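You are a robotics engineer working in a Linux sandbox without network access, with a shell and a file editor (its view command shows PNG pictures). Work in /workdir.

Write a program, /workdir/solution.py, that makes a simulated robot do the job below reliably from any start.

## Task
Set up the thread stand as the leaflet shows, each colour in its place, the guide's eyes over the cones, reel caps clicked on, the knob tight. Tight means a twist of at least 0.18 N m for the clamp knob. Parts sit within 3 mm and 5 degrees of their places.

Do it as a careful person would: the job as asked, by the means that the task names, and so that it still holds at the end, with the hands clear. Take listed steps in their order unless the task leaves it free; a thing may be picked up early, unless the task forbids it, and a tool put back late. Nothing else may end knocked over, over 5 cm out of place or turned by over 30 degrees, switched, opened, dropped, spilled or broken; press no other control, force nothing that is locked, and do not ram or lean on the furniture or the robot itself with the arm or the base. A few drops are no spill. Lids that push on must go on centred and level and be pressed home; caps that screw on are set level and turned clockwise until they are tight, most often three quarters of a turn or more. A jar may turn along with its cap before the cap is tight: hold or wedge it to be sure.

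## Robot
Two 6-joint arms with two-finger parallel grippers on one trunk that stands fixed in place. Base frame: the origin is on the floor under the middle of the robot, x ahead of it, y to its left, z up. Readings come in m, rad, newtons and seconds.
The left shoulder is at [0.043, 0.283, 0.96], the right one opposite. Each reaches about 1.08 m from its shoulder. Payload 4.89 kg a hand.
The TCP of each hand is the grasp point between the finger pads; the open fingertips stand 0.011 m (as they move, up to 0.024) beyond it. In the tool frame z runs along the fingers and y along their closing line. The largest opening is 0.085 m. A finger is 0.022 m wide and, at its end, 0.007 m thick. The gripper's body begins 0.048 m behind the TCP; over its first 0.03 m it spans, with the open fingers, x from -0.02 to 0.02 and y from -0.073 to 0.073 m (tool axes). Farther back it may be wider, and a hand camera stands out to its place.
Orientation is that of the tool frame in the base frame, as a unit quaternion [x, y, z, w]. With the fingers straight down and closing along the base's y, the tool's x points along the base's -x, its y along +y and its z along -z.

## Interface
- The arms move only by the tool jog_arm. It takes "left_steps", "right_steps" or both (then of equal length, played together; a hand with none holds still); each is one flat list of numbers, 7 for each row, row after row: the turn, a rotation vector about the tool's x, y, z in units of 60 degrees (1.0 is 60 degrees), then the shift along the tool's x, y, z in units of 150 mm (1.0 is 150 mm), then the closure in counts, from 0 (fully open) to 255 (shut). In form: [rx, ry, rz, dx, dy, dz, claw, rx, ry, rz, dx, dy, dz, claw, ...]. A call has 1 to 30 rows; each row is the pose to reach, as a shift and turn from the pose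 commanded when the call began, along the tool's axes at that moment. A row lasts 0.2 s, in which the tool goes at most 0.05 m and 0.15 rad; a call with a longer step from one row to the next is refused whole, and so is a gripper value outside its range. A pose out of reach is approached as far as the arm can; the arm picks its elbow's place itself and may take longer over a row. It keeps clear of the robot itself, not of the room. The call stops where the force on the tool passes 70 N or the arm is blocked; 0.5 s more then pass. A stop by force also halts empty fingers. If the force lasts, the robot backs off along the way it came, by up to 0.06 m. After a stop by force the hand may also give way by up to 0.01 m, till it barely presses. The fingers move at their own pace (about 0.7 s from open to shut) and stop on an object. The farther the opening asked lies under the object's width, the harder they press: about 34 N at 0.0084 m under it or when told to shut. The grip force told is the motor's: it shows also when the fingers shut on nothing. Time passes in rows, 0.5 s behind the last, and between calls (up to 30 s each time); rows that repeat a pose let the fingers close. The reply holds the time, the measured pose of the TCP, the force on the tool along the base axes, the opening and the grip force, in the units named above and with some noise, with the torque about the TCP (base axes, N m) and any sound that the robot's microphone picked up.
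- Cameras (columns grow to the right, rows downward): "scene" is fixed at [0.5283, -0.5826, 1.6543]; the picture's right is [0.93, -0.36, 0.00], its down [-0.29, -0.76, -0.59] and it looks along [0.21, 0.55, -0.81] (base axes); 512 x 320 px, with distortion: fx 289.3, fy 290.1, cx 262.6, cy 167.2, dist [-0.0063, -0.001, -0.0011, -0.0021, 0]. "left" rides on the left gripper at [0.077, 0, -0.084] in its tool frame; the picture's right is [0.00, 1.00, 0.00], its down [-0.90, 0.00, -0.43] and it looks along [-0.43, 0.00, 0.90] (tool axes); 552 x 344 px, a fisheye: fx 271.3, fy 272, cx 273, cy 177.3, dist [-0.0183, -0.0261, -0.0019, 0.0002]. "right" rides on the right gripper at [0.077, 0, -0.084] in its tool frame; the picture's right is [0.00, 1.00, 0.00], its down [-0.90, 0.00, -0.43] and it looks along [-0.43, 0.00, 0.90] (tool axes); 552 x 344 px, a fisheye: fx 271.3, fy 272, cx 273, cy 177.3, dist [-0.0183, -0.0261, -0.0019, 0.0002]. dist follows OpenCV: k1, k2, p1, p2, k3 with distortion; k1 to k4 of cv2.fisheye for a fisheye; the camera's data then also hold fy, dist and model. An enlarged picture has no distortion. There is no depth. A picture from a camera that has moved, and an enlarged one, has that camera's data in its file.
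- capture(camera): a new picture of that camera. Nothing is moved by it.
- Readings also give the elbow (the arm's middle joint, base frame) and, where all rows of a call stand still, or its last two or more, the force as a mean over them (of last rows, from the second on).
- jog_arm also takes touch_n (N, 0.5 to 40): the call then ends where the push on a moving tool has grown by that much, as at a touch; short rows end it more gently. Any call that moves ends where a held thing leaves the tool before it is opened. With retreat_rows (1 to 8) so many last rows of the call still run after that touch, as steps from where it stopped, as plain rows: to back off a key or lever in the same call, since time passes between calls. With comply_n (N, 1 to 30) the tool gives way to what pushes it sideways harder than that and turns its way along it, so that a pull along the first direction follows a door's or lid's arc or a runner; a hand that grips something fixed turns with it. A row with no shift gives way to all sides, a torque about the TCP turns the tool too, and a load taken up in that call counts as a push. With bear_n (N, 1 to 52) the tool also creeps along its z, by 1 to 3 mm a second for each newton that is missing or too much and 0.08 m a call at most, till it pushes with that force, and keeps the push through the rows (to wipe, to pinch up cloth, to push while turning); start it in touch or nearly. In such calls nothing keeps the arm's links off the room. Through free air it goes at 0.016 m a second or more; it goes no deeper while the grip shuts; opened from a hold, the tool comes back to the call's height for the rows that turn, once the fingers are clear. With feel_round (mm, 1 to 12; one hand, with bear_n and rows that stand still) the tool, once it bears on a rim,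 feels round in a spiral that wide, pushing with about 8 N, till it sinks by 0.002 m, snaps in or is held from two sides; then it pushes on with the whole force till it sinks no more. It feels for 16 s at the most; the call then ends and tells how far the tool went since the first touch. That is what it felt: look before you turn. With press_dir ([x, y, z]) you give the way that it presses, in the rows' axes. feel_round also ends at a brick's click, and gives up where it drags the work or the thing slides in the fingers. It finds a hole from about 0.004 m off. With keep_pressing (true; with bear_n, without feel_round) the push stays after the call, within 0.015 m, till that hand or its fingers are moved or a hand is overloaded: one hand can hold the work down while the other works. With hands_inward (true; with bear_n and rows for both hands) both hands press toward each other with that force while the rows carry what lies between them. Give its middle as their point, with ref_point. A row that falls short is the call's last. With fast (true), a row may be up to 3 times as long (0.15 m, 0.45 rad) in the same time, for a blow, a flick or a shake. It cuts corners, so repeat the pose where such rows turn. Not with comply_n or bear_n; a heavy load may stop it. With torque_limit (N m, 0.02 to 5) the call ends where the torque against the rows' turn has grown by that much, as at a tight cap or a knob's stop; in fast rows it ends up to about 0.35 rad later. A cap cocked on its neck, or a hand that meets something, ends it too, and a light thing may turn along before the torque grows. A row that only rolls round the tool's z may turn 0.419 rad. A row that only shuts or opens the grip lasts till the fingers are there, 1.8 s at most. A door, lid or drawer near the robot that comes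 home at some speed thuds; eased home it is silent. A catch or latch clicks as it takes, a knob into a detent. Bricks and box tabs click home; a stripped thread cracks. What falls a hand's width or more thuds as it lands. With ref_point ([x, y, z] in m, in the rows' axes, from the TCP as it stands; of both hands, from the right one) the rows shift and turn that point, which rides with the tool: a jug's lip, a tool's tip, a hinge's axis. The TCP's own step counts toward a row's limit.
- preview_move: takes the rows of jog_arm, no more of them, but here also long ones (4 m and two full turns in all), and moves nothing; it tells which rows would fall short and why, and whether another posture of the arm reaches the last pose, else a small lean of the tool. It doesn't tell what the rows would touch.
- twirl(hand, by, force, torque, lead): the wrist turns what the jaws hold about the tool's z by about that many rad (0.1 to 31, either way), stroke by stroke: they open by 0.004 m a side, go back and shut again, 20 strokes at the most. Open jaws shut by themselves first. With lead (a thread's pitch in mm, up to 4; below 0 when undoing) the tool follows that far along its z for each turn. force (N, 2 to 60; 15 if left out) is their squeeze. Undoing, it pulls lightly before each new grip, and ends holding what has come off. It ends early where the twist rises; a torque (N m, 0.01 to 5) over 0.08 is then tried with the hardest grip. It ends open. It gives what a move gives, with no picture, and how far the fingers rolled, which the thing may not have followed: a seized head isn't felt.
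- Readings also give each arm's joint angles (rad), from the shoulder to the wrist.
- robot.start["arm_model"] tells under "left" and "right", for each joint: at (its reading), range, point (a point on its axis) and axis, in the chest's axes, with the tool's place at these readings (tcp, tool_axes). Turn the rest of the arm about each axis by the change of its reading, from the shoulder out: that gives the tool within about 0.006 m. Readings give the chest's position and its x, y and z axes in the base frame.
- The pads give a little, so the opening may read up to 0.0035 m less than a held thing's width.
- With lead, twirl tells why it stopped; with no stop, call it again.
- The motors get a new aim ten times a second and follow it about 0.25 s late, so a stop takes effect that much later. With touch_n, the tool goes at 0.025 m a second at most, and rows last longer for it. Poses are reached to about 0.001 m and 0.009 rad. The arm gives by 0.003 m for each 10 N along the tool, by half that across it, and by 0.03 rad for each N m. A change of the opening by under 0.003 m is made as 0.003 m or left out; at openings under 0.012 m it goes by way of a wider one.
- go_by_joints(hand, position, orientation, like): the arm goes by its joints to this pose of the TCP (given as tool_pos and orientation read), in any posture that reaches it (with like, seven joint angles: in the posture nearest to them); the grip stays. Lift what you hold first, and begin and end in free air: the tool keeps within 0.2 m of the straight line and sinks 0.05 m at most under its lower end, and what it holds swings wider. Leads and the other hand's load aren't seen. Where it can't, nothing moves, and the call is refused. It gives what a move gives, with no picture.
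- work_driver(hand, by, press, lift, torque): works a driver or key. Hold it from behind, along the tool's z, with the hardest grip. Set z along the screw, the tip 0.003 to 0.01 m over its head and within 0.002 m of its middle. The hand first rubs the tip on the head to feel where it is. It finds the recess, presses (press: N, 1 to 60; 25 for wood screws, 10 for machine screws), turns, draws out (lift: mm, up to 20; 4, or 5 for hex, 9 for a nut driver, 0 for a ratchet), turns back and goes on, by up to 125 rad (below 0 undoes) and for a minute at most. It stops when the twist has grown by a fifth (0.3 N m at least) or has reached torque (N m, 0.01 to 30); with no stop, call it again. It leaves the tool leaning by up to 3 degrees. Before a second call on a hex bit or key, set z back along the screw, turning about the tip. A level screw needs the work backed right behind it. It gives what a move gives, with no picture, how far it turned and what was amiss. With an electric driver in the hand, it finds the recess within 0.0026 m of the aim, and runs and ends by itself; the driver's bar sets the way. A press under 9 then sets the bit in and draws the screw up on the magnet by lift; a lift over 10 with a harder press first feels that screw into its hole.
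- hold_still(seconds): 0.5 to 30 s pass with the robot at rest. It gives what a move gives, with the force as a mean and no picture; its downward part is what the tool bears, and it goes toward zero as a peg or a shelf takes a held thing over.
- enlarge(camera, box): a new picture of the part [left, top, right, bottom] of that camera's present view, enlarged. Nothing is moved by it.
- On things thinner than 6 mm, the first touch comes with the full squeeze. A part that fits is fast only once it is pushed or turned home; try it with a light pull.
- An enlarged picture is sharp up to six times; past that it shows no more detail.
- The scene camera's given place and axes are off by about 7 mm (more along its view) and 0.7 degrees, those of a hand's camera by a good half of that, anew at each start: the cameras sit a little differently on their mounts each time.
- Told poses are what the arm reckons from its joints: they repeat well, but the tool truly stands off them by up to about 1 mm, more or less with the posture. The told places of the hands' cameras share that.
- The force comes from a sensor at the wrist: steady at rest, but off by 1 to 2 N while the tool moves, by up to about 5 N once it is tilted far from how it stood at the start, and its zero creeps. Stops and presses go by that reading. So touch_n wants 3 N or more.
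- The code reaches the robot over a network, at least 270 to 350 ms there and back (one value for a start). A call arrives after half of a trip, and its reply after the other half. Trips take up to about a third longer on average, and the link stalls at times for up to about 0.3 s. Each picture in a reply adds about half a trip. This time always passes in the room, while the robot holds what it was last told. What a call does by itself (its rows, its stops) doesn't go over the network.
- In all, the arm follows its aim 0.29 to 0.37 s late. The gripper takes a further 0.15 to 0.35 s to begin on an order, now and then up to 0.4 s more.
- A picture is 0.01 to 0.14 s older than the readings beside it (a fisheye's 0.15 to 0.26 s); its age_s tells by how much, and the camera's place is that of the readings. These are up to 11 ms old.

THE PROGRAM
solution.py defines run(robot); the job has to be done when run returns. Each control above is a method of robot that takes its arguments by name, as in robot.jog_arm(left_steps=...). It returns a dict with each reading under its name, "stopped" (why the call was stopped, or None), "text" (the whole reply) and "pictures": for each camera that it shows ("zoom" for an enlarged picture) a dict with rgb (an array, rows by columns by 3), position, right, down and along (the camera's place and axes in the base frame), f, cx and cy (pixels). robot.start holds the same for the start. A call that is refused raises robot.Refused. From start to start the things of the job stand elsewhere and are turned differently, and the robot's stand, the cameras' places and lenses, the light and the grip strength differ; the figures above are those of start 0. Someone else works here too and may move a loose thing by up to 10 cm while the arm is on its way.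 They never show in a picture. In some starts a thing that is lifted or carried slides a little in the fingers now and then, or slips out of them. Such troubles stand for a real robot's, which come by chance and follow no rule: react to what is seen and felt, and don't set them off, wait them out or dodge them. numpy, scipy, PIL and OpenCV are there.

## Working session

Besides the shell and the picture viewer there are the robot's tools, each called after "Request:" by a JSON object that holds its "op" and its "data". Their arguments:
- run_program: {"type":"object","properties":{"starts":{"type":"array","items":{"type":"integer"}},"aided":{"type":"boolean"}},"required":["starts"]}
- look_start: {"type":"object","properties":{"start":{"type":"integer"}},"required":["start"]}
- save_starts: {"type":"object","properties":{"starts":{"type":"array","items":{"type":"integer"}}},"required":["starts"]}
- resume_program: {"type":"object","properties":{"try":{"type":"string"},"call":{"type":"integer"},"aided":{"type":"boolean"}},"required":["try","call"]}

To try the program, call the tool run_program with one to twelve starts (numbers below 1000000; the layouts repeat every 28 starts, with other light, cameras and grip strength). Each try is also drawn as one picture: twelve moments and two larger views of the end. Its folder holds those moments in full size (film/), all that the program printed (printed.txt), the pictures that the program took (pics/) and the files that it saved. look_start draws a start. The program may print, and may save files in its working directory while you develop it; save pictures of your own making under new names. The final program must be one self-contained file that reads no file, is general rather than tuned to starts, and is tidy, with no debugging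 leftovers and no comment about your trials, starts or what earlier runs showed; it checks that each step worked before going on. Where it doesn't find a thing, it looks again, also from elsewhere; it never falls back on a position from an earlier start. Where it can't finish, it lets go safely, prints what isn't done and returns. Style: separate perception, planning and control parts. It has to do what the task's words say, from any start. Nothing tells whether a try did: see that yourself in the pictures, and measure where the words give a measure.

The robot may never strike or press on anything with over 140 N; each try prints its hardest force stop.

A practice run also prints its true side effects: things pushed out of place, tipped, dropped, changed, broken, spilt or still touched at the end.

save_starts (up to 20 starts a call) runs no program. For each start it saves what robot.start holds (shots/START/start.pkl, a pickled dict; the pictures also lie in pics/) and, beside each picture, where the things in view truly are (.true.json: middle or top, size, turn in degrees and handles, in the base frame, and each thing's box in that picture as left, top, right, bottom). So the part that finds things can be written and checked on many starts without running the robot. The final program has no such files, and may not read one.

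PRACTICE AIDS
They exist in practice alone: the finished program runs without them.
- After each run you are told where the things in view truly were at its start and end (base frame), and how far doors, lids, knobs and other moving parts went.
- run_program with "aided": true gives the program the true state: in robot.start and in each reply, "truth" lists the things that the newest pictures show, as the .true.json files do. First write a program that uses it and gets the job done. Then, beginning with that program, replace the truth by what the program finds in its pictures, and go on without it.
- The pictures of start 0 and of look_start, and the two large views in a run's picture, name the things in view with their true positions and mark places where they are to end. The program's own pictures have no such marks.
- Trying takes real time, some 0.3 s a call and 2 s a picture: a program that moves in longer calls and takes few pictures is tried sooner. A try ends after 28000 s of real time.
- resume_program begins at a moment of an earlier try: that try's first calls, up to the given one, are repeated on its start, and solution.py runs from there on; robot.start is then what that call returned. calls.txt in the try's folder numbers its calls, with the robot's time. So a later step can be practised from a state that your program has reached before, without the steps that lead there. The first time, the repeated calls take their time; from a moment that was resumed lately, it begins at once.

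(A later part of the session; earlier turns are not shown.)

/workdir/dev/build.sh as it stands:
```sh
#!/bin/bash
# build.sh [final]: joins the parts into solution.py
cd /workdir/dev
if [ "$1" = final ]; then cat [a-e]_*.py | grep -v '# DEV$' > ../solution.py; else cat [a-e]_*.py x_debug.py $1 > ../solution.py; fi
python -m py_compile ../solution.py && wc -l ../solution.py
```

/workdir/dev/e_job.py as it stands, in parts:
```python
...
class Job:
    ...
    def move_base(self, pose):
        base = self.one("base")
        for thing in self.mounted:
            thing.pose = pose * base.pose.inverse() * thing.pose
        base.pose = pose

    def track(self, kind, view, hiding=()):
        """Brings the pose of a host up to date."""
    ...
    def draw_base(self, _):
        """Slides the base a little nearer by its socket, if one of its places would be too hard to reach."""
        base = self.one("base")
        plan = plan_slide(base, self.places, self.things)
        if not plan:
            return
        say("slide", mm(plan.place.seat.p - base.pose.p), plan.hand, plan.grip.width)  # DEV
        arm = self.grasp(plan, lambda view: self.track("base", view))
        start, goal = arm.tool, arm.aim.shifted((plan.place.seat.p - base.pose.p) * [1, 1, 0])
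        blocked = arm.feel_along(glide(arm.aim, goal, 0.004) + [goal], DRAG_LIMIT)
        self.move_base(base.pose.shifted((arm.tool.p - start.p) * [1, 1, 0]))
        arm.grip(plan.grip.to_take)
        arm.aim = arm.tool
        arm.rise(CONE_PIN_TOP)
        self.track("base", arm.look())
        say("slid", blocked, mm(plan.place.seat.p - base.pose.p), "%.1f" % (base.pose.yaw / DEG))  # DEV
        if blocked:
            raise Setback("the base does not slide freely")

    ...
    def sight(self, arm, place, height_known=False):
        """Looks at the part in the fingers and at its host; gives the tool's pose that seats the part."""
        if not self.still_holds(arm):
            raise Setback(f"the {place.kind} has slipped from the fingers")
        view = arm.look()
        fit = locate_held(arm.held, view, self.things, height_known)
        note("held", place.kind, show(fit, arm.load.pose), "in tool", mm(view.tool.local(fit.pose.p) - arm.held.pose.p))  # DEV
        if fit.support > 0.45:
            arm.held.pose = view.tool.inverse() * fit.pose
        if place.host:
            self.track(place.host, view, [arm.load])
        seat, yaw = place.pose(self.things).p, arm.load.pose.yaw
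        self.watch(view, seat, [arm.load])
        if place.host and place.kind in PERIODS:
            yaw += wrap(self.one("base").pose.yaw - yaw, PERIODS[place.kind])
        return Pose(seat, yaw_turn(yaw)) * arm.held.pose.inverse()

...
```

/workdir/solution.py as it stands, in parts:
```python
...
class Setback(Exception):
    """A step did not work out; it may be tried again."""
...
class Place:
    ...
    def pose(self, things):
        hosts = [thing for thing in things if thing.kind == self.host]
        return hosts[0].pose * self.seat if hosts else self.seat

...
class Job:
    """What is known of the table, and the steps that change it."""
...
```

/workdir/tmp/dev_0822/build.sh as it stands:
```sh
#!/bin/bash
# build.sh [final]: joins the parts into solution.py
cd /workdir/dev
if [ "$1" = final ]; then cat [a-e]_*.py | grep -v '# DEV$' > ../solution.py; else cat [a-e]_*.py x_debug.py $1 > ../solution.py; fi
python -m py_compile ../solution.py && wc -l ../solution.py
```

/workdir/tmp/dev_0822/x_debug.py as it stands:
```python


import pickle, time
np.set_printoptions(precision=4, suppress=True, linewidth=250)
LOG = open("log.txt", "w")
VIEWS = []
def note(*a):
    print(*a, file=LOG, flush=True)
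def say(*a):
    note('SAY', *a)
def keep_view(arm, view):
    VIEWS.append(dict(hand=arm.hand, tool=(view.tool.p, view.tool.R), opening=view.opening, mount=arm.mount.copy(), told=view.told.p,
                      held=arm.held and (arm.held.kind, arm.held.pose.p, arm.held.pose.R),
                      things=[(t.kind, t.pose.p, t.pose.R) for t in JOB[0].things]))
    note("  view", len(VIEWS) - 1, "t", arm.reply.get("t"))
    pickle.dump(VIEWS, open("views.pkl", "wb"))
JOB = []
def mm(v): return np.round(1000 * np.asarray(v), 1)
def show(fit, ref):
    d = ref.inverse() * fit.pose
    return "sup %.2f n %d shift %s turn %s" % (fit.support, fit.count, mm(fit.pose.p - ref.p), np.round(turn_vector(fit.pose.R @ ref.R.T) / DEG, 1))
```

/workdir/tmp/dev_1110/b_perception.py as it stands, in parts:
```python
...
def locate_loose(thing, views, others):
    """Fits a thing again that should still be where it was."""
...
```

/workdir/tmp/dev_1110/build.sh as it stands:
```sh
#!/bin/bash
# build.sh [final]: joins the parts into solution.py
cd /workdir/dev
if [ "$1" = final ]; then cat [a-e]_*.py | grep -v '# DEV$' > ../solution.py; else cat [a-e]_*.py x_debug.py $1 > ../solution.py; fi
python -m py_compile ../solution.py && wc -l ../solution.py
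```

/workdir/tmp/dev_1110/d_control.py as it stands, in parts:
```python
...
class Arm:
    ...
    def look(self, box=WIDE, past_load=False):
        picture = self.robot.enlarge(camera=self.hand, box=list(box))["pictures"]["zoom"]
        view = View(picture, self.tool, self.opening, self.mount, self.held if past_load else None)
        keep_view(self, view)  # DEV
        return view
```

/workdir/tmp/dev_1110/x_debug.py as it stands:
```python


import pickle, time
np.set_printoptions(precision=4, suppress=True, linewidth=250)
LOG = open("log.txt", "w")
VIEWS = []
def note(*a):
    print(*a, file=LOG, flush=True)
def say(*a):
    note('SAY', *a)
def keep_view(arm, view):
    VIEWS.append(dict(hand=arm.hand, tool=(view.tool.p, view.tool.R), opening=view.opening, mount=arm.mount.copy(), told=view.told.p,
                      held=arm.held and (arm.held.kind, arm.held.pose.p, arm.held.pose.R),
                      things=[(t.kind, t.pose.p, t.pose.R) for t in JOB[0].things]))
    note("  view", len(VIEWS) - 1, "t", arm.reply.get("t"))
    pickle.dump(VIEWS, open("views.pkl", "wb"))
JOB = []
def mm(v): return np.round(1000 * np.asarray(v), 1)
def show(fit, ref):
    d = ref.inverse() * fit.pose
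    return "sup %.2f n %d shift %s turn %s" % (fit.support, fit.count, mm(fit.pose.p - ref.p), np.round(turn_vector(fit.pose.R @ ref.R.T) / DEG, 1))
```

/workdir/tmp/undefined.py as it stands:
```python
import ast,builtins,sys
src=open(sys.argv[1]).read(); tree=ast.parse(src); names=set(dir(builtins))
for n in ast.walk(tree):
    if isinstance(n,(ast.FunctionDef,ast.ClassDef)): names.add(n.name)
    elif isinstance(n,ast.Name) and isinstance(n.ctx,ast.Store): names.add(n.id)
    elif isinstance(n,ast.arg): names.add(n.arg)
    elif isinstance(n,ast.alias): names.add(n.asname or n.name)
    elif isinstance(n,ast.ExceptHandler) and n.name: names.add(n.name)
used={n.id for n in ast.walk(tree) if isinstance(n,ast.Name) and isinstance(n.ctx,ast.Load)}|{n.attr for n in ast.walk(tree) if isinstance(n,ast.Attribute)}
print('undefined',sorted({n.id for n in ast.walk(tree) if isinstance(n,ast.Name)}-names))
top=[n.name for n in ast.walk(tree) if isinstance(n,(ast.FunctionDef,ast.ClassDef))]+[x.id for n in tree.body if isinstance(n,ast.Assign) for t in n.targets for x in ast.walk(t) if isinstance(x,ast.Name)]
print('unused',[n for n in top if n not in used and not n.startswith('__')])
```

```bash
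cd /workdir && cat tmp/o1.txt | tail -1; sed -n 215,470p dev/b_perception.py
```

```text
3_22 base 0.878  0.038   56: strain inf SLIDE [-37.  15.] left w0.028 l0 c0.0 ->5.0 cushion* c7 l0; strokes 150 l0 133s
    shifts = np.array([(x, y, 0) for x in axis for y in axis]) @ frame.R.T
    best = (-1.0, pose)
    for yaw in yaws:
        turned = pose.nudged([0, 0, 0, 0, 0, yaw], frame)
        score = np.zeros(len(shifts))
        for edges in edge_sets:
            view, some = edges.view, slice(None, None, 1 + len(edges) // 130)
            blur = float(np.clip(np.round(0.6 * step / view.pixel_size(pose.p)), 1, 4))
            trials = view.project(turned.apply(edges.points[some])[:, None] + shifts)
            strength = view.edge_strength(trials, edges.projected(turned)[1][some], blur)
            score += (strength / (strength + 2.5)).mean(axis=0) * len(edges)
        score *= 1 - 0.04 * (np.linalg.norm(shifts, axis=1) / reach) ** 2 - 0.04 * (yaw / (max(yaws) or 1)) ** 2
        if score.max() > best[0]:
            best = (score.max(), turned.shifted(shifts[score.argmax()]))
    return best[1]


def fit_pose(thing, views, others, spread, reach=0.0, yaws=(0.0,), frame=None, squash=0.0):
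    """Fits a thing's edges to the views.

    `spread` is the prior for its shifts along and turns about the axes of `frame` (0: fixed), by default a
    level one at its foot; `squash` that for the share by which it is narrower along the frame's z.
    With `reach`, a coarse search over that far and over `yaws` comes first.
    """
    def edges_at(pose):
        trial = Thing(thing.kind, pose)
        sets = [EdgeSet.of_thing(view, trial, [t for t in others if t is not thing]) for view in views]
        return [edges for edges in sets if len(edges) >= 6]

    start, spread, frame = thing.pose, np.append(spread, squash), frame or Pose(thing.pose.p)
    edge_sets = edges_at(start)
    if reach and edge_sets:
        start = coarse_search(edge_sets, start, frame, reach, yaws)
        edge_sets = edges_at(start)
    if not edge_sets:
        return Fit(start)
    change, across = np.zeros(7), frame.R[:, 2] @ start.R

    def shown(x):
        return start.nudged(x[:6], frame) * Pose(R=np.eye(3) - x[6] * np.outer(across, across))

    def misfit(x):
        return np.concatenate([edges.misfit(shown(x)) for edges in edge_sets])

    for pixels in (7, 4, 3, 2.5):
        for edges in edge_sets:
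            edges.match(shown(change), pixels)
        found = np.concatenate([edges.found for edges in edge_sets])
        change = least_squares(misfit, found, change, spread, 0.6 * pixels)
    return Fit(start.nudged(change[:6], frame), (found * (np.abs(misfit(change)) < 1.5)).mean(), len(found))


def base_in_view(base, view, others=()):
    """Where one view alone puts the base, even if the camera's mount is not known yet."""
    return fit_pose(base, [view], others, [0.01] * 5 + [0.03], 0.022, np.arange(-2, 3) * 1.5 * DEG)


def calibrate(base, views, mounts, others=()):
    """Fits the base's pose and the errors of the cameras' mounts together; gives the support.

    The base, seen from afar, tells how each camera is turned; the open fingertips tell where it sits.
    """
    start = base.pose
    spread = np.r_[0.02, 0.02, 0.0006, 0, 0, 0.1, np.tile([0.005] * 3 + [0.007] * 3, len(mounts))]
    x = np.concatenate([np.zeros(6), *mounts])

    def misfit(values):
        for i, mount in enumerate(mounts):
            mount[:] = values[6 + 6 * i:12 + 6 * i]
        base.pose = start.nudged(values[:6], Pose(start.p))
        return np.concatenate([edges.misfit(base.pose) for edges in outlines]
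                              + [edges.misfit(edges.view.tool) for edges in fingers])

    def adjust(scale):
        found = np.concatenate([edges.found for edges in outlines + fingers])
        values = least_squares(misfit, found, x, spread, scale)
        return values, (found * (np.abs(misfit(values)) < 1.5)).mean()

    outlines, fingers = [], []
    for view in views:
        fit = base_in_view(base, view)
        edges = EdgeSet.of_thing(view, Thing("base", fit.pose), others)
        if fit.support > 0.4 and len(edges) > 30:
            edges.match(fit.pose, 2.5)
            outlines.append(edges)
    if len(outlines) < 2:
        return 0.0
    for scale in (30, 10, 3):
        x, support = adjust(scale)
    outlines = [edges for edges in (EdgeSet.of_thing(view, base, others) for view in views) if len(edges) > 30]
    for pixels in (24, 12, 6, 3, 2):
        fingers = [EdgeSet.of_fingers(view) for view in views]
        for edges in fingers:
            edges.match(edges.view.tool, pixels)
        for edges in outlines:
            edges.match(base.pose, min(pixels, 4))
        x, support = adjust(0.6 * pixels)
    return support


# How each kind shows from above: its colour, the height and the half sizes of that patch.
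PATCHES = {
    "base": ("teal", PLATE_TOP, (0.14, 0.078)), "leaflet": ("white", 0.0, (0.21, 0.025)),
    "block": ("tan", 0.028, (0.04, 0.035)), "guide": ("white", 0.012, (0.105, 0.01)),
    "holder": ("white", 0.004, 0.028), "cushion": ("pink", 0.027, 0.018),
    "cap": ("black", 0.004, 0.014), "knob": ("black", 0.018, 0.014),
    **{f"{colour} cone": (colour, 0.04, 0.026) for colour in CONE_COLOURS},
    **{f"{colour} reel": (colour, 0.015, 0.012) for colour in REEL_COLOURS},
}
CELL = 0.004
GRID = np.stack(np.meshgrid(np.arange(0.35, 1.4, CELL), np.arange(-0.85, 0.85, CELL), indexing="ij"), axis=-1)
LYING_FLAT = [0.01, 0.01, 0.0007, 0, 0, 0.1]


def map_of(colour, height, views, known=()):
    """The table seen from above: in what share of the views a cell, at that height, has the colour.

    Without a colour, it tells where anything at all stands out by its edges.
    """
    cells = np.dstack([GRID, np.full(GRID.shape[:2], TABLE_HEIGHT + height)])
    votes = voters = 0
    for view in views:
        pixels, free = view.project(cells), view.unexplained(known, 2) if known else view.open_to_view()
        votes = votes + view.sample(view.colour(colour) * free if colour else view.outlined(free), pixels)
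        voters = voters + view.sample(free, pixels)
    return votes / np.maximum(voters, 1)


def table_top(views):
    """1 in the cells of the table's top."""
    wooden = cv2.morphologyEx(np.uint8(map_of("wood", 0, views) > 0.45), cv2.MORPH_OPEN, np.ones((5, 5)))
    top = np.zeros(wooden.shape, np.float32)
    if wooden.any():
        cv2.fillConvexPoly(top, cv2.convexHull(cv2.findNonZero(wooden)), 1)
    return top


def patch_kernel(half, yaw, border=0.012):
    """Rewards the colour within the patch and, less so, its absence round it."""
    cells = int((np.linalg.norm(half) + 1.5 * border) / CELL) + 1
    axis = np.arange(-cells, cells + 1) * CELL
    points = np.stack(np.meshgrid(axis, axis, indexing="ij"), axis=-1) @ yaw_turn(yaw)[:2, :2]
    outside = box_distance(np.abs(points) - half) if np.ndim(half) else np.linalg.norm(points, axis=-1) - half
    patch, round_it = outside < 0, (outside > 0.002) & (outside < border)
    return np.float32(patch / patch.sum() - 0.6 * round_it / round_it.sum())


def candidates(kind, views, region, count):
    """Rough poses at which the kind's patch of colour shows, best first, with their scores."""
    colour, height, half = PATCHES[kind]
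    shown = map_of(colour, height, views) * region
    yaws = np.arange(-180, 0, 4) * DEG if np.ndim(half) else [0.0]
    scores = np.array([cv2.filter2D(shown, -1, patch_kernel(half, yaw), borderType=cv2.BORDER_CONSTANT)
                       for yaw in yaws])
    best = scores.max(axis=0)
    for _ in range(count):
        cell = np.unravel_index(best.argmax(), best.shape)
        if best[cell] < 0.15:
            return
        pose = Pose([*GRID[cell], TABLE_HEIGHT], yaw_turn(yaws[scores[:, cell[0], cell[1]].argmax()]))
        if kind == "leaflet":
            pose = pose * Pose([0, -half[1], 0.002], turn([np.pi / 2 - LEAFLET_LEAN, 0, 0]))
        yield pose, float(best[cell])
        best[np.linalg.norm(GRID - GRID[cell], axis=-1) < max(np.min(half), 0.022)] = 0


def settle(kind, pose, views, others, reach=0.012):
    """Fits a thing that stands on the table near a rough pose, trying each way round."""
    if not np.ndim(PATCHES[kind][2]):
        return fit_pose(Thing(kind, pose), views, others, LYING_FLAT[:5] + [0], reach)
    ways = {"base": (0, 180), "guide": (0, 180), "block": (0, 90)}.get(kind, (0,))
    sweep = np.linspace(-1, 1, 7) * (15 if kind == "block" else 4.5) * DEG
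    fits = [fit_pose(Thing(kind, Pose(pose.p, yaw_turn(way * DEG) @ pose.R)), views, others, LYING_FLAT,
                     reach, sweep) for way in ways]
    return max(fits, key=lambda fit: fit.support)


EXPECTED = {"leaflet": 1, "base": 1, "block": 1, "mast": 1, "guide": 1, "red cone": 1, "yellow cone": 1,
            "blue cone": 1, "green reel": 1, "purple reel": 1, "holder": 3, "cushion": 1, "knob": 1, "cap": 2}
HOST_SPREADS = {"base": [0.001, 0.001, 0.0007, 0, 0, 0.004], "mast": [0.0007, 0.0007, 0.0005, 0.012, 0.012, 0.02],
                "guide": [0.002, 0.002, 0.001, 0.01, 0.01, 0.03]}


def least_support(kind):
    """What a fit needs to be believed; wooden things stand out little from the table."""
    return {"block": 0.42, "cushion": 0.5, "mast": 0.5}.get(kind, 0.6)


def overlaps(thing, others):
    return any(other.distance(thing.skin()).min() < -0.004 or thing.distance(other.skin()).min() < -0.004
               for other in others if np.linalg.norm(other.pose.p - thing.pose.p) < 0.3)


def find(kind, count, views, known, region):
    """Up to `count` things of that kind on the table, apart from the known things."""
    ranked = []
    for pose, score in candidates(kind, views, region, 12 if kind == "leaflet" else count + 3):
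        fit = settle(kind, pose, views, known, 0.03 if kind == "leaflet" else 0.012)
        if fit.support > least_support(kind) and score > 0.25:
            ranked.append((fit.support + 0.5 * score, Thing(kind, fit.pose)))
    found = []
    for _, thing in sorted(ranked, key=lambda pair: -pair[0]):
        if len(found) < count and not overlaps(thing, known + found):
            found.append(thing)
    return found


def find_base(views, region, former=None, mounted=()):
    """The base, whichever way round at first; later it has been shifted, along with what was mounted on it."""
    ranked = []
    for (pose, _), way in itertools.product(candidates("base", views, region, 1), (0, np.pi)):
        base = Thing("base", Pose(pose.p, yaw_turn(way) @ pose.R))
        if former and abs(wrap(base.pose.yaw - former.pose.yaw)) > np.pi / 2:
            continue
        riders = [Thing(thing.kind, base.pose * former.pose.inverse() * thing.pose) for thing in mounted]
        fits = [base_in_view(base, view, riders) for view in views]
        if former:
            base.pose = max(fits, key=lambda fit: fit.support * fit.count).pose
            base.pose = Pose([*base.pose.p[:2], former.pose.p[2]], yaw_turn(base.pose.yaw))
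        ranked.append((sum(fit.support for fit in fits), way, base))
    return max(ranked)[2] if ranked else None


# How a part that has fallen over shows: its colour, the middle of that along its axis, its height and its area.
FALLEN = {"mast": ("white", 0.1, 0.008, 0.003), "guide": ("white", 0.007, 0.01, 0.004),
          "holder": ("white", 0.016, 0.018, 0.0018), "cushion": ("pink", 0.027, 0.022, 0.0006),
          "cap": ("black", 0.005, 0.008, 0.0004), "knob": ("black", 0.014, 0.012, 0.0005),
          **{f"{colour} cone": (colour, 0.05, 0.028, 0.004) for colour in CONE_COLOURS},
          **{f"{colour} reel": (colour, 0.0275, 0.016, 0.001) for colour in REEL_COLOURS}}


def inner_top(top, things):
    """The table's top without its rim and the strip behind the leaflet's foot, where other colours show."""
    inner = cv2.erode(top, np.ones((11, 11)))
    for leaflet in (thing for thing in things if thing.kind == "leaflet"):
        local = (GRID - leaflet.pose.p[:2]) @ yaw_turn(leaflet.pose.yaw)[:2, :2]
        inner[(np.abs(local[..., 0]) < LEAFLET_SIZE[0] / 2 + 0.015) & (local[..., 1] > 0)] = 0
    return inner


def patches_in(shown, narrowest, kind, lost_at):
    """The patches of a map that are about as large as such a part, likeliest first: poses whose x runs along them."""
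    _, _, height, area = FALLEN[kind]
    solid = cv2.morphologyEx(np.uint8(shown > 0.55), cv2.MORPH_OPEN, np.ones((narrowest, narrowest)))
    count, labels = cv2.connectedComponents(solid)
    ranked = []
    for label in range(1, count):
        cells = GRID[labels == label] - CELL / 2
        mismatch = abs(np.log(len(cells) * CELL ** 2 / area))
        if mismatch < 1.7:
            x, y = np.linalg.eigh(np.cov(cells.T))[1][:, 1]
            pose = Pose([*cells.mean(axis=0), TABLE_HEIGHT + height], yaw_turn(np.arctan2(y, x)))
            ranked.append((mismatch + np.linalg.norm((pose.p - lost_at)[:2]) / 0.2, pose))
    return [pose for _, pose in sorted(ranked, key=lambda pair: pair[0])]
```

```bash
cd /workdir && ps aux | grep t73 | head; cat tmp/o1.txt | wc -l; grep -n "def locate_loose" -A16 dev/b_perception.py; python - <<'EOF'
p='/workdir/dev/e_job.py'; s=open(p).read()
s=s.replace('''        self.track("base", arm.look())
        say("slid"''','''        view = arm.look()
        self.move_base(locate_loose(base, [view], self.things).pose)
        self.track("base", view)
        say("slid"''')
open(p,'w').write(s)
EOF
timeout 400 python tmp/t73.py 3_42
```

```text
agent    11972  0.0  0.0   4320  2608 ?        S    11:16   0:00 grep t73
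5
552:def locate_loose(thing, views, others):
553-    """Fits a thing again that should still be where it was."""
554-    others = [other for other in others if other is not thing]
555-    if thing.kind == "mast" and thing.pose.tilt < 0.3:
556-        return locate_mast(thing.pose, views, others)
557-    turns = thing.kind in ("base", "block", "guide", "leaflet") or thing.pose.tilt > 0.3
558-    return fit_pose(thing, views, others, LYING_FLAT[:5] + [0.05 * turns], 0.008)
559-
560-
561-def locate_held(held, view, others, height_known=False):
562-    """Fits the thing between the fingers. It may have sunk or, less likely, slid aside or swung on the pads."""
563-    pads = Pose(view.tool.apply([0, 0, 0.015]), yaw_turn(azimuth_of(view.tool)) @ turn([np.pi / 2, 0, 0]))
564-    expected, squash = view.tool * held.pose, 0.03 * (held.kind not in PERIODS)
565-
566-    def fitted(sink, swing, spread, reach=0.0, yaws=(0.0,)):
567-        thing = Thing(held.kind, expected.nudged([0, -sink, 0, 0, 0, swing], pads))
568-        spread = [*spread[:2], 0.0005, 0.006, 0.006, spread[2]]
3_42 base 0.888  0.078   99: strain 7.3 green reel c7 l20; purple reel* c8 l0; cushion* c6 l20; strokes 150 l15 76s
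```

```bash
cd /workdir && cat > dev/x_exp13.py <<'EOF'


TOO_HARD = 0
_strain = strain
def strain(base, places, others):
    return base.pose.p[0] if len(places) else 0
_survey = Job.survey
def survey(self):
    _survey(self)
    self.places = self.places[:2]
Job.survey = survey
Job.tighten = Job.straighten = lambda self, place: None
EOF
dev/build.sh x_exp13.py && python tmp/undefined.py solution.py; awk 'length>120' dev/[a-e]_*.py | grep -v 'DEV$'; ps aux | grep -c t73
```

```text
2453 ../solution.py
undefined []
unused ['run', '_strain']
1
```

Request:
{"op": "run_program", "data": {"starts": [1,4,15,27]}}

```text
start 1: the program ran to its end; ended at 157 s after 57 calls; force stops 0; side effects: none; picture: runs/033_start1/film.png
truly, at the start (base frame, m): thread stand base middle [0.885, 0.073, 0.782], turned 97.0 degrees; cone holder middle [0.621, 0.248, 0.765], turned 75.0 degrees; cone holder middle [0.711, 0.326, 0.765], turned -150.0 degrees; cone holder middle [0.93, 0.322, 0.765], turned -98.0 degrees; red overlock cone middle [0.779, 0.451, 0.796], turned -22.0 degrees; yellow overlock cone middle [0.883, 0.43, 0.796], turned 147.0 degrees; blue overlock cone middle [0.642, 0.498, 0.796], turned 35.0 degrees; green cotton reel middle [0.814, -0.265, 0.767], turned 126.0 degrees; purple cotton reel middle [0.748, -0.467, 0.767], turned -134.0 degrees; pin cushion middle [0.645, -0.24, 0.758], turned 35.0 degrees; guide mast middle [0.828, -0.165, 0.849], turned -114.0 degrees; thread guide middle [0.665, 0.053, 0.747], turned -62.0 degrees; reel cap middle [0.964, -0.31, 0.748], turned 78.0 degrees; reel cap middle [0.906, -0.302, 0.748], turned -65.0 degrees; clamp knob middle [0.665, -0.329, 0.752], turned -83.0 degrees; mast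 block middle [0.828, -0.165, 0.756], turned -114.0 degrees
truly, at the end (base frame, m): thread stand base middle [0.849, 0.073, 0.782], turned 97.0 degrees; cone holder middle [0.852, -0.018, 0.779], turned 81.0 degrees; cone holder middle [0.711, 0.326, 0.765], turned -150.0 degrees; cone holder middle [0.93, 0.322, 0.765], turned -98.0 degrees; red overlock cone middle [0.779, 0.451, 0.796], turned -22.0 degrees; yellow overlock cone middle [0.883, 0.43, 0.796], turned 147.0 degrees; blue overlock cone middle [0.642, 0.498, 0.796], turned 35.0 degrees; green cotton reel middle [0.814, -0.265, 0.767], turned 126.0 degrees; purple cotton reel middle [0.748, -0.467, 0.767], turned -134.0 degrees; pin cushion middle [0.645, -0.24, 0.758], turned 35.0 degrees; guide mast middle [0.791, 0.066, 0.857], turned -83.0 degrees; thread guide middle [0.665, 0.053, 0.747], turned -62.0 degrees; reel cap middle [0.964, -0.31, 0.748], turned 78.0 degrees; reel cap middle [0.906, -0.302, 0.748], turned -65.0 degrees; clamp knob middle [0.665, -0.329, 0.752], turned -83.0 degrees
The thread stand is set up.

start 4: the program ran to its end; ended at 148 s after 56 calls; force stops 0; side effects: none; picture: runs/033_start4/film.png
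truly, at the start (base frame, m): thread stand base middle [0.861, -0.002, 0.782], turned -87.0 degrees; cone holder middle [0.884, 0.213, 0.765], turned -122.0 degrees; cone holder middle [0.666, 0.37, 0.765], turned -148.0 degrees; cone holder middle [0.713, 0.124, 0.765], turned -29.0 degrees; red overlock cone middle [0.853, 0.451, 0.796], turned -109.0 degrees; yellow overlock cone middle [1.052, 0.322, 0.796], turned -137.0 degrees; blue overlock cone middle [0.786, 0.307, 0.796], turned 153.0 degrees; green cotton reel middle [0.61, -0.43, 0.767], turned 177.0 degrees; purple cotton reel middle [0.973, -0.367, 0.767], turned -113.0 degrees; pin cushion middle [0.808, -0.487, 0.758], turned 40.0 degrees; guide mast middle [0.819, -0.244, 0.849], turned -58.0 degrees; thread guide middle [0.683, -0.065, 0.747], turned -94.0 degrees; reel cap middle [0.63, -0.365, 0.748], turned -25.0 degrees; reel cap middle [0.648, -0.25, 0.748], turned -91.0 degrees; clamp knob middle [0.905, -0.271, 0.752], turned -18.0 degrees; mast block middle [0.819, -0.244, 0.756], turned -58.0 degrees
truly, at the end (base frame, m): thread stand base middle [0.833, -0.014, 0.782], turned -87.0 degrees; cone holder middle [0.884, 0.213, 0.765], turned -122.0 degrees; cone holder middle [0.836, 0.077, 0.779], turned -175.0 degrees; cone holder middle [0.713, 0.124, 0.765], turned -29.0 degrees; red overlock cone middle [0.853, 0.451, 0.796], turned -109.0 degrees; yellow overlock cone middle [1.052, 0.322, 0.796], turned -137.0 degrees; blue overlock cone middle [0.786, 0.307, 0.796], turned 153.0 degrees; green cotton reel middle [0.61, -0.43, 0.767], turned 177.0 degrees; purple cotton reel middle [0.973, -0.367, 0.767], turned -113.0 degrees; pin cushion middle [0.808, -0.487, 0.758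], turned 40.0 degrees; guide mast middle [0.891, -0.011, 0.857], turned -87.0 degrees; thread guide middle [0.683, -0.065, 0.747], turned -94.0 degrees; reel cap middle [0.63, -0.365, 0.748], turned -25.0 degrees; reel cap middle [0.648, -0.25, 0.748], turned -91.0 degrees; clamp knob middle [0.905, -0.271, 0.752], turned -18.0 degrees
The thread stand is set up.

start 15: the program ran to its end; ended at 147 s after 54 calls; force stops 0; side effects: none; picture: runs/033_start15/film.png
truly, at the start (base frame, m): thread stand base middle [0.872, -0.032, 0.782], turned 113.0 degrees; cone holder middle [0.665, 0.092, 0.765], turned -10.0 degrees; cone holder middle [0.949, 0.182, 0.765], turned 76.0 degrees; cone holder middle [0.724, 0.332, 0.765], turned 55.0 degrees; red overlock cone middle [0.62, 0.233, 0.796], turned 6.0 degrees; yellow overlock cone middle [0.762, 0.2, 0.796], turned 8.0 degrees; blue overlock cone middle [0.897, 0.387, 0.796], turned 170.0 degrees; green cotton reel middle [0.708, -0.518, 0.767], turned 89.0 degrees; purple cotton reel middle [0.93, -0.475, 0.767], turned 62.0 degrees; pin cushion middle [0.794, -0.387, 0.758], turned -61.0 degrees; guide mast middle [0.885, -0.356, 0.849], turned -94.0 degrees; thread guide middle [0.672, -0.116, 0.747], turned 77.0 degrees; reel cap middle [0.978, -0.245, 0.748], turned 93.0 degrees; reel cap middle [0.853, -0.499, 0.748], turned 116.0 degrees; clamp knob middle [0.724, -0.261, 0.752], turned -5.0 degrees; mast block middle [0.885, -0.356, 0.756], turned -94.0 degrees
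truly, at the end (base frame, m): thread stand base middle [0.836, -0.035, 0.782], turned 112.0 degrees; cone holder middle [0.863, -0.12, 0.779], turned -28.0 degrees; cone holder middle [0.949, 0.182, 0.765], turned 76.0 degrees; cone holder middle [0.724, 0.332, 0.765], turned 55.0 degrees; red overlock cone middle [0.62, 0.233, 0.796], turned 6.0 degrees; yellow overlock cone middle [0.762, 0.2, 0.796], turned 8.0 degrees; blue overlock cone middle [0.897, 0.387, 0.796], turned 170.0 degrees; green cotton reel middle [0.708, -0.518, 0.767], turned 89.0 degrees; purple cotton reel middle [0.93, -0.475, 0.767], turned 62.0 degrees; pin cushion middle [0.794, -0.387, 0.758], turned -61.0 degrees; guide mast middle [0.783, -0.057, 0.857], turned -67.0 degrees; thread guide middle [0.672, -0.116, 0.747], turned 77.0 degrees; reel cap middle [0.978, -0.245, 0.748], turned 93.0 degrees; reel cap middle [0.853, -0.499, 0.748], turned 116.0 degrees; clamp knob middle [0.724, -0.261, 0.752], turned -5.0 degrees
The thread stand is set up.

start 27: the program ran to its end; ended at 219 s after 77 calls; force stops 0; side effects: none; picture: runs/033_start27/film.png
truly, at the start (base frame, m): thread stand base middle [0.888, -0.041, 0.782], turned -9.0 degrees; cone holder middle [0.772, 0.121, 0.765], turned 138.0 degrees; cone holder middle [1.071, 0.378, 0.765], turned 5.0 degrees; cone holder middle [0.869, 0.283, 0.765], turned 67.0 degrees; red overlock cone middle [0.726, 0.335, 0.796], turned -15.0 degrees; yellow overlock cone middle [0.812, 0.485, 0.796], turned 173.0 degrees; blue overlock cone middle [0.891, 0.161, 0.796], turned -121.0 degrees; green cotton reel middle [0.695, -0.443, 0.767], turned -14.0 degrees; purple cotton reel middle [0.699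, -0.182, 0.767], turned 89.0 degrees; pin cushion middle [0.788, -0.431, 0.758], turned 109.0 degrees; guide mast middle [0.8, -0.257, 0.849], turned -121.0 degrees; thread guide middle [0.668, -0.019, 0.747], turned 80.0 degrees; reel cap middle [0.92, -0.353, 0.748], turned -138.0 degrees; reel cap middle [0.99, -0.378, 0.748], turned -137.0 degrees; clamp knob middle [0.707, -0.342, 0.752], turned -80.0 degrees; mast block middle [0.8, -0.257, 0.756], turned -121.0 degrees
truly, at the end (base frame, m): thread stand base middle [0.853, -0.041, 0.782], turned -7.0 degrees; cone holder middle [0.772, 0.121, 0.765], turned 138.0 degrees; cone holder middle [1.071, 0.378, 0.765], turned 5.0 degrees; cone holder middle [0.765, -0.023, 0.779], turned 27.0 degrees; red overlock cone middle [0.726, 0.335, 0.796], turned -15.0 degrees; yellow overlock cone middle [0.812, 0.485, 0.796], turned 173.0 degrees; blue overlock cone middle [0.891, 0.161, 0.796], turned -121.0 degrees; green cotton reel middle [0.695, -0.443, 0.767], turned -14.0 degrees; purple cotton reel middle [0.699, -0.182, 0.767], turned 89.0 degrees; pin cushion middle [0.788, -0.431, 0.758], turned 109.0 degrees; guide mast middle [0.859, 0.016, 0.857], turned 173.0 degrees; thread guide middle [0.668, -0.019, 0.747], turned 80.0 degrees; reel cap middle [0.92, -0.353, 0.748], turned -138.0 degrees; reel cap middle [0.99, -0.378, 0.748], turned -137.0 degrees; clamp knob middle [0.707, -0.342, 0.752], turned -80.0 degrees
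holder: the holder is not where it was
The thread stand is set up.
```

```bash
cd /workdir; for s in 1 4 15 27; do echo == $s; grep -n "SAY slid" runs/033_start$s/log.txt; awk '/SAY slide/{f=1} f&&/jog|track|SAY|view/{print substr($0,1,260)} /SAY slid /{exit}' runs/033_start$s/log.txt | tail -9; done; grep -n -B6 -A3 SETBACK runs/033_start27/log.txt | cut -c1-220
```

```text
== 1
52:SAY slide [-40.   0.   0.] left 0.028
68:SAY slid False [-3.2  0.4 -0.5] 96.8
  jog left 2 {}  t 60.1 p [0.828  0.0654 0.8407] off [ 0.0619 -0.1773 -0.2065] F [ 0.3 -0.1  0.2] M [0.02 0.04 0.01] open 0.0445 []
  jog left 11 {'touch_n': 4.5}  t 63.3 p [0.8278 0.0656 0.789 ] off [-0.1381  0.0227 -0.2065] F [ 0.  -0.2  0.5] M [0.02 0.   0.02] open 0.0445 []
  jog left 1 {}  t 65.5 p [0.8275 0.0661 0.7887] off [-0.4381  0.5227 -0.5065] F [0.1 2.1 0.6] M [ 0.05  0.22 -0.09] open 0.0281 []
  jog left 11 {'touch_n': 22}  t 68.8 p [0.7902 0.0656 0.7891] off [ 1.7297 -0.1074 -0.1065] F [6.8 0.4 0. ] M [-0.08 -0.05 -0.03] open 0.0281 []
  jog left 1 {}  t 71.2 p [0.7899 0.0656 0.7892] off [ 1.4297 -0.1074 -0.0065] F [0.  0.  0.2] M [ 0.02 -0.01 -0.01] open 0.0436 []
  jog left 7 {}  t 73.5 p [0.7885 0.0659 0.8733] off [-1.4  0.3  0.1] F [0.1 0.  0. ] M [-0.01  0.   -0.01] open 0.0436 []
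  view 8 t 73.5
track base sup 1.00 n 106 shift [-0. -0.  0.] turn [ 0.  0. -0.]
SAY slid False [-3.2  0.4 -0.5] 96.8
== 4
52:SAY slide [-32.3 -13.4   0. ] right 0.028
67:SAY slid False [-4.4 -1.  -0.1] -87.0
  jog right 2 {}  t 54.5 p [0.9149 0.0018 0.8437] off [-0.1606 -0.2876  0.5032] F [-0.3  0.   0.6] M [0.   0.01 0.01] open 0.0439 []
  jog right 11 {'touch_n': 4.5}  t 57.7 p [0.9153 0.0016 0.7913] off [ 0.2394 -0.4876  0.2563] F [0.1 0.  0.9] M [0.01 0.06 0.01] open 0.0439 []
  jog right 1 {}  t 60.1 p [0.9152 0.0018 0.791 ] off [ 0.1394 -0.2876 -0.0437] F [0.  1.  0.9] M [0.01 0.1  0.01] open 0.0281 []
  jog right 10 {'touch_n': 22}  t 63.1 p [ 0.8852 -0.0109  0.791 ] off [ 2.4003  0.2841 -0.0437] F [ 6.9  3.2 -0.4] M [ 0.15  0.11 -0.15] open 0.0281 []
  jog right 1 {}  t 65.1 p [ 0.8852 -0.0108  0.791 ] off [ 2.4003  0.3841 -0.0437] F [ 0.9 -0.1 -0.3] M [0.03 0.14 0.01] open 0.0436 []
  jog right 7 {}  t 67.4 p [ 0.8833 -0.0116  0.8748] off [-1.9 -0.8 -0.2] F [ 0.  -0.6 -0.1] M [0.09 0.02 0.03] open 0.0436 []
  view 8 t 67.4
track base sup 0.97 n 151 shift [ 0. -0. -0.] turn [ 0.  0. -0.]
SAY slid False [-4.4 -1.  -0.1] -87.0
== 15
52:SAY slide [-40.   0.   0.] right 0.028
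67:SAY slid False [-3.8  2.7 -0.4] 112.2
  jog right 2 {}  t 54.1 p [ 0.8181 -0.0553  0.8413] off [ 0.5131 -0.1852  0.4004] F [ 0.3 -0.2  0.4] M [0.02 0.03 0.02] open 0.0439 []
  jog right 11 {'touch_n': 4.5}  t 57.3 p [ 0.8179 -0.0551  0.7896] off [0.3131 0.0148 0.4004] F [ 0.5 -0.3  0. ] M [0.04 0.07 0.03] open 0.0439 []
  jog right 1 {}  t 59.5 p [ 0.8179 -0.055   0.7896] off [0.3131 0.1148 0.4004] F [-0.2 -0.3  0. ] M [ 0.1  -0.15  0.01] open 0.0281 []
  jog right 11 {'touch_n': 22}  t 62.7 p [ 0.7813 -0.0572  0.7894] off [ 2.7797 -2.0209  0.2004] F [ 7.3 -0.8  0.4] M [ 0.01  0.2  -0.22] open 0.0281 []
  jog right 1 {}  t 64.7 p [ 0.7811 -0.0573  0.7894] off [ 2.5797 -2.1209  0.2004] F [0.4 0.3 0.4] M [-0.05  0.04  0.  ] open 0.0437 []
  jog right 7 {}  t 67.1 p [ 0.7787 -0.0557  0.8733] off [-2.4  1.6 -0.1] F [ 0.   0.1 -0.4] M [-0.03 -0.04  0.  ] open 0.0437 []
  view 8 t 67.1
track base sup 1.00 n 105 shift [-0.  0.  0.] turn [0. 0. 0.]
SAY slid False [-3.8  2.7 -0.4] 112.2
== 27
52:SAY slide [-40.   0.   0.] left 0.028
68:SAY slid False [-5.  -0.6 -0.2] -6.7
  jog left 2 {}  t 59.9 p [0.8985 0.0261 0.8448] off [ 0.4416  0.3109 -0.0364] F [ 2.  -1.4  2. ] M [ 0.3   0.25 -0.17] open 0.0444 []
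  jog left 11 {'touch_n': 4.5}  t 63.0 p [0.8985 0.0258 0.7911] off [ 0.4416  0.0109 -0.2545] F [ 1.7 -1.4  1.9] M [ 0.29  0.23 -0.15] open 0.0444 []
  jog left 1 {}  t 65.4 p [0.898  0.026  0.7912] off [-0.0584  0.2109 -0.1545] F [-2.1 -0.2  3. ] M [ 0.32  0.29 -0.31] open 0.0280 []
  jog left 12 {'touch_n': 22}  t 68.7 p [0.8607 0.0262 0.7912] off [ 2.6403  1.17   -0.1545] F [ 8.7 -2.2  1.6] M [0.3  0.47 0.19] open 0.0284 []
  jog left 1 {}  t 70.7 p [0.8607 0.0263 0.7913] off [ 2.6403  1.27   -0.0545] F [ 2.4 -1.2  1.9] M [ 0.28  0.29 -0.2 ] open 0.0440 []
  jog left 7 {}  t 73.0 p [0.8579 0.025  0.8753] off [-2.8 -1.3  0. ] F [ 2.2 -1.6  1.3] M [ 0.28  0.27 -0.21] open 0.0440 []
  view 8 t 73.0
track base sup 0.98 n 206 shift [-0.  0.  0.] turn [ 0.  0. -0.]
SAY slid False [-5.  -0.6 -0.2] -6.7
92-  jog left 19 {}  t 128.8 p [0.8689 0.2838 0.8971] off [-1.0175  0.1016 -0.5214] F [-0.1  0.2  0.1] M [-0.04  0.01 -0.02] open 0.0379 []
93-  view 12 t 128.8
94-refit holder sup 0.93 n 83 shift [-0.4  0.  -0.4] turn [0. 0. 0.]
95-  jog left 5 {}  t 131.4 p [0.8694 0.2839 0.8321] off [-0.1285  0.1645 -0.2211] F [-0.2 -0.6  0.5] M [ 0.1  -0.01 -0.01] open 0.0379 []
96-  view 13 t 131.4
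97-refit holder sup 0.15 n 77 shift [ 5.8 -8.3  0.1] turn [0. 0. 0.]
98:SETBACK the holder is not where it was
99-  jog left 5 {}  t 133.9 p [0.8695 0.2838 0.8723] off [ 0.1 -0.1  0.2] F [-0.5 -0.5 -0.3] M [ 0.09 -0.05 -0.02] open 0.0379 []
100-  jog left 17 {}  t 138.3 p [0.6546 0.1396 1.1868] off [-0.4342 -0.4    -0.3231] F [-0.8 -0.3 -0.8] M [ 0.05 -0.12  0.  ] open 0.0853 []
101-  view 14 t 138.3
```

View /workdir/runs/033_start27/film.png

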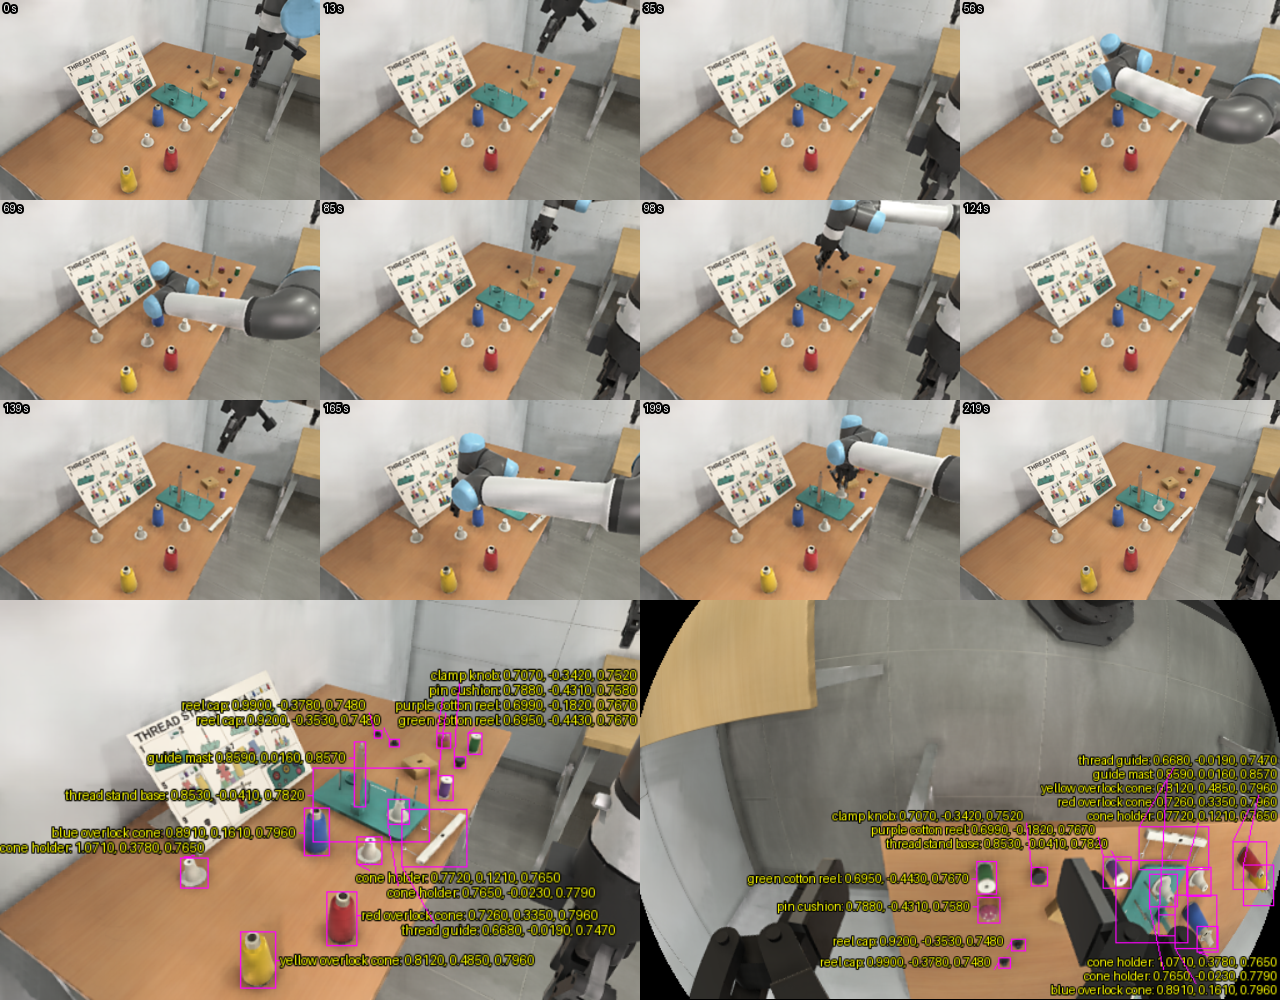

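```bash
cd /workdir && cat > dev/x_exp14.py <<'EOF'


TOO_HARD = 4.0
BALKS = {"yellow cone", "purple reel", "cap", "cushion", "guide", "knob", "mast"}
_enter = Job.enter
def enter(self, arm, place, goal, bottom):
    if place.host and place.kind in BALKS:
        BALKS.discard(place.kind)
        raise Setback("made to balk")
    return _enter(self, arm, place, goal, bottom)
Job.enter = enter
EOF
dev/build.sh x_exp14.py
```

```text
2452 ../solution.py
```

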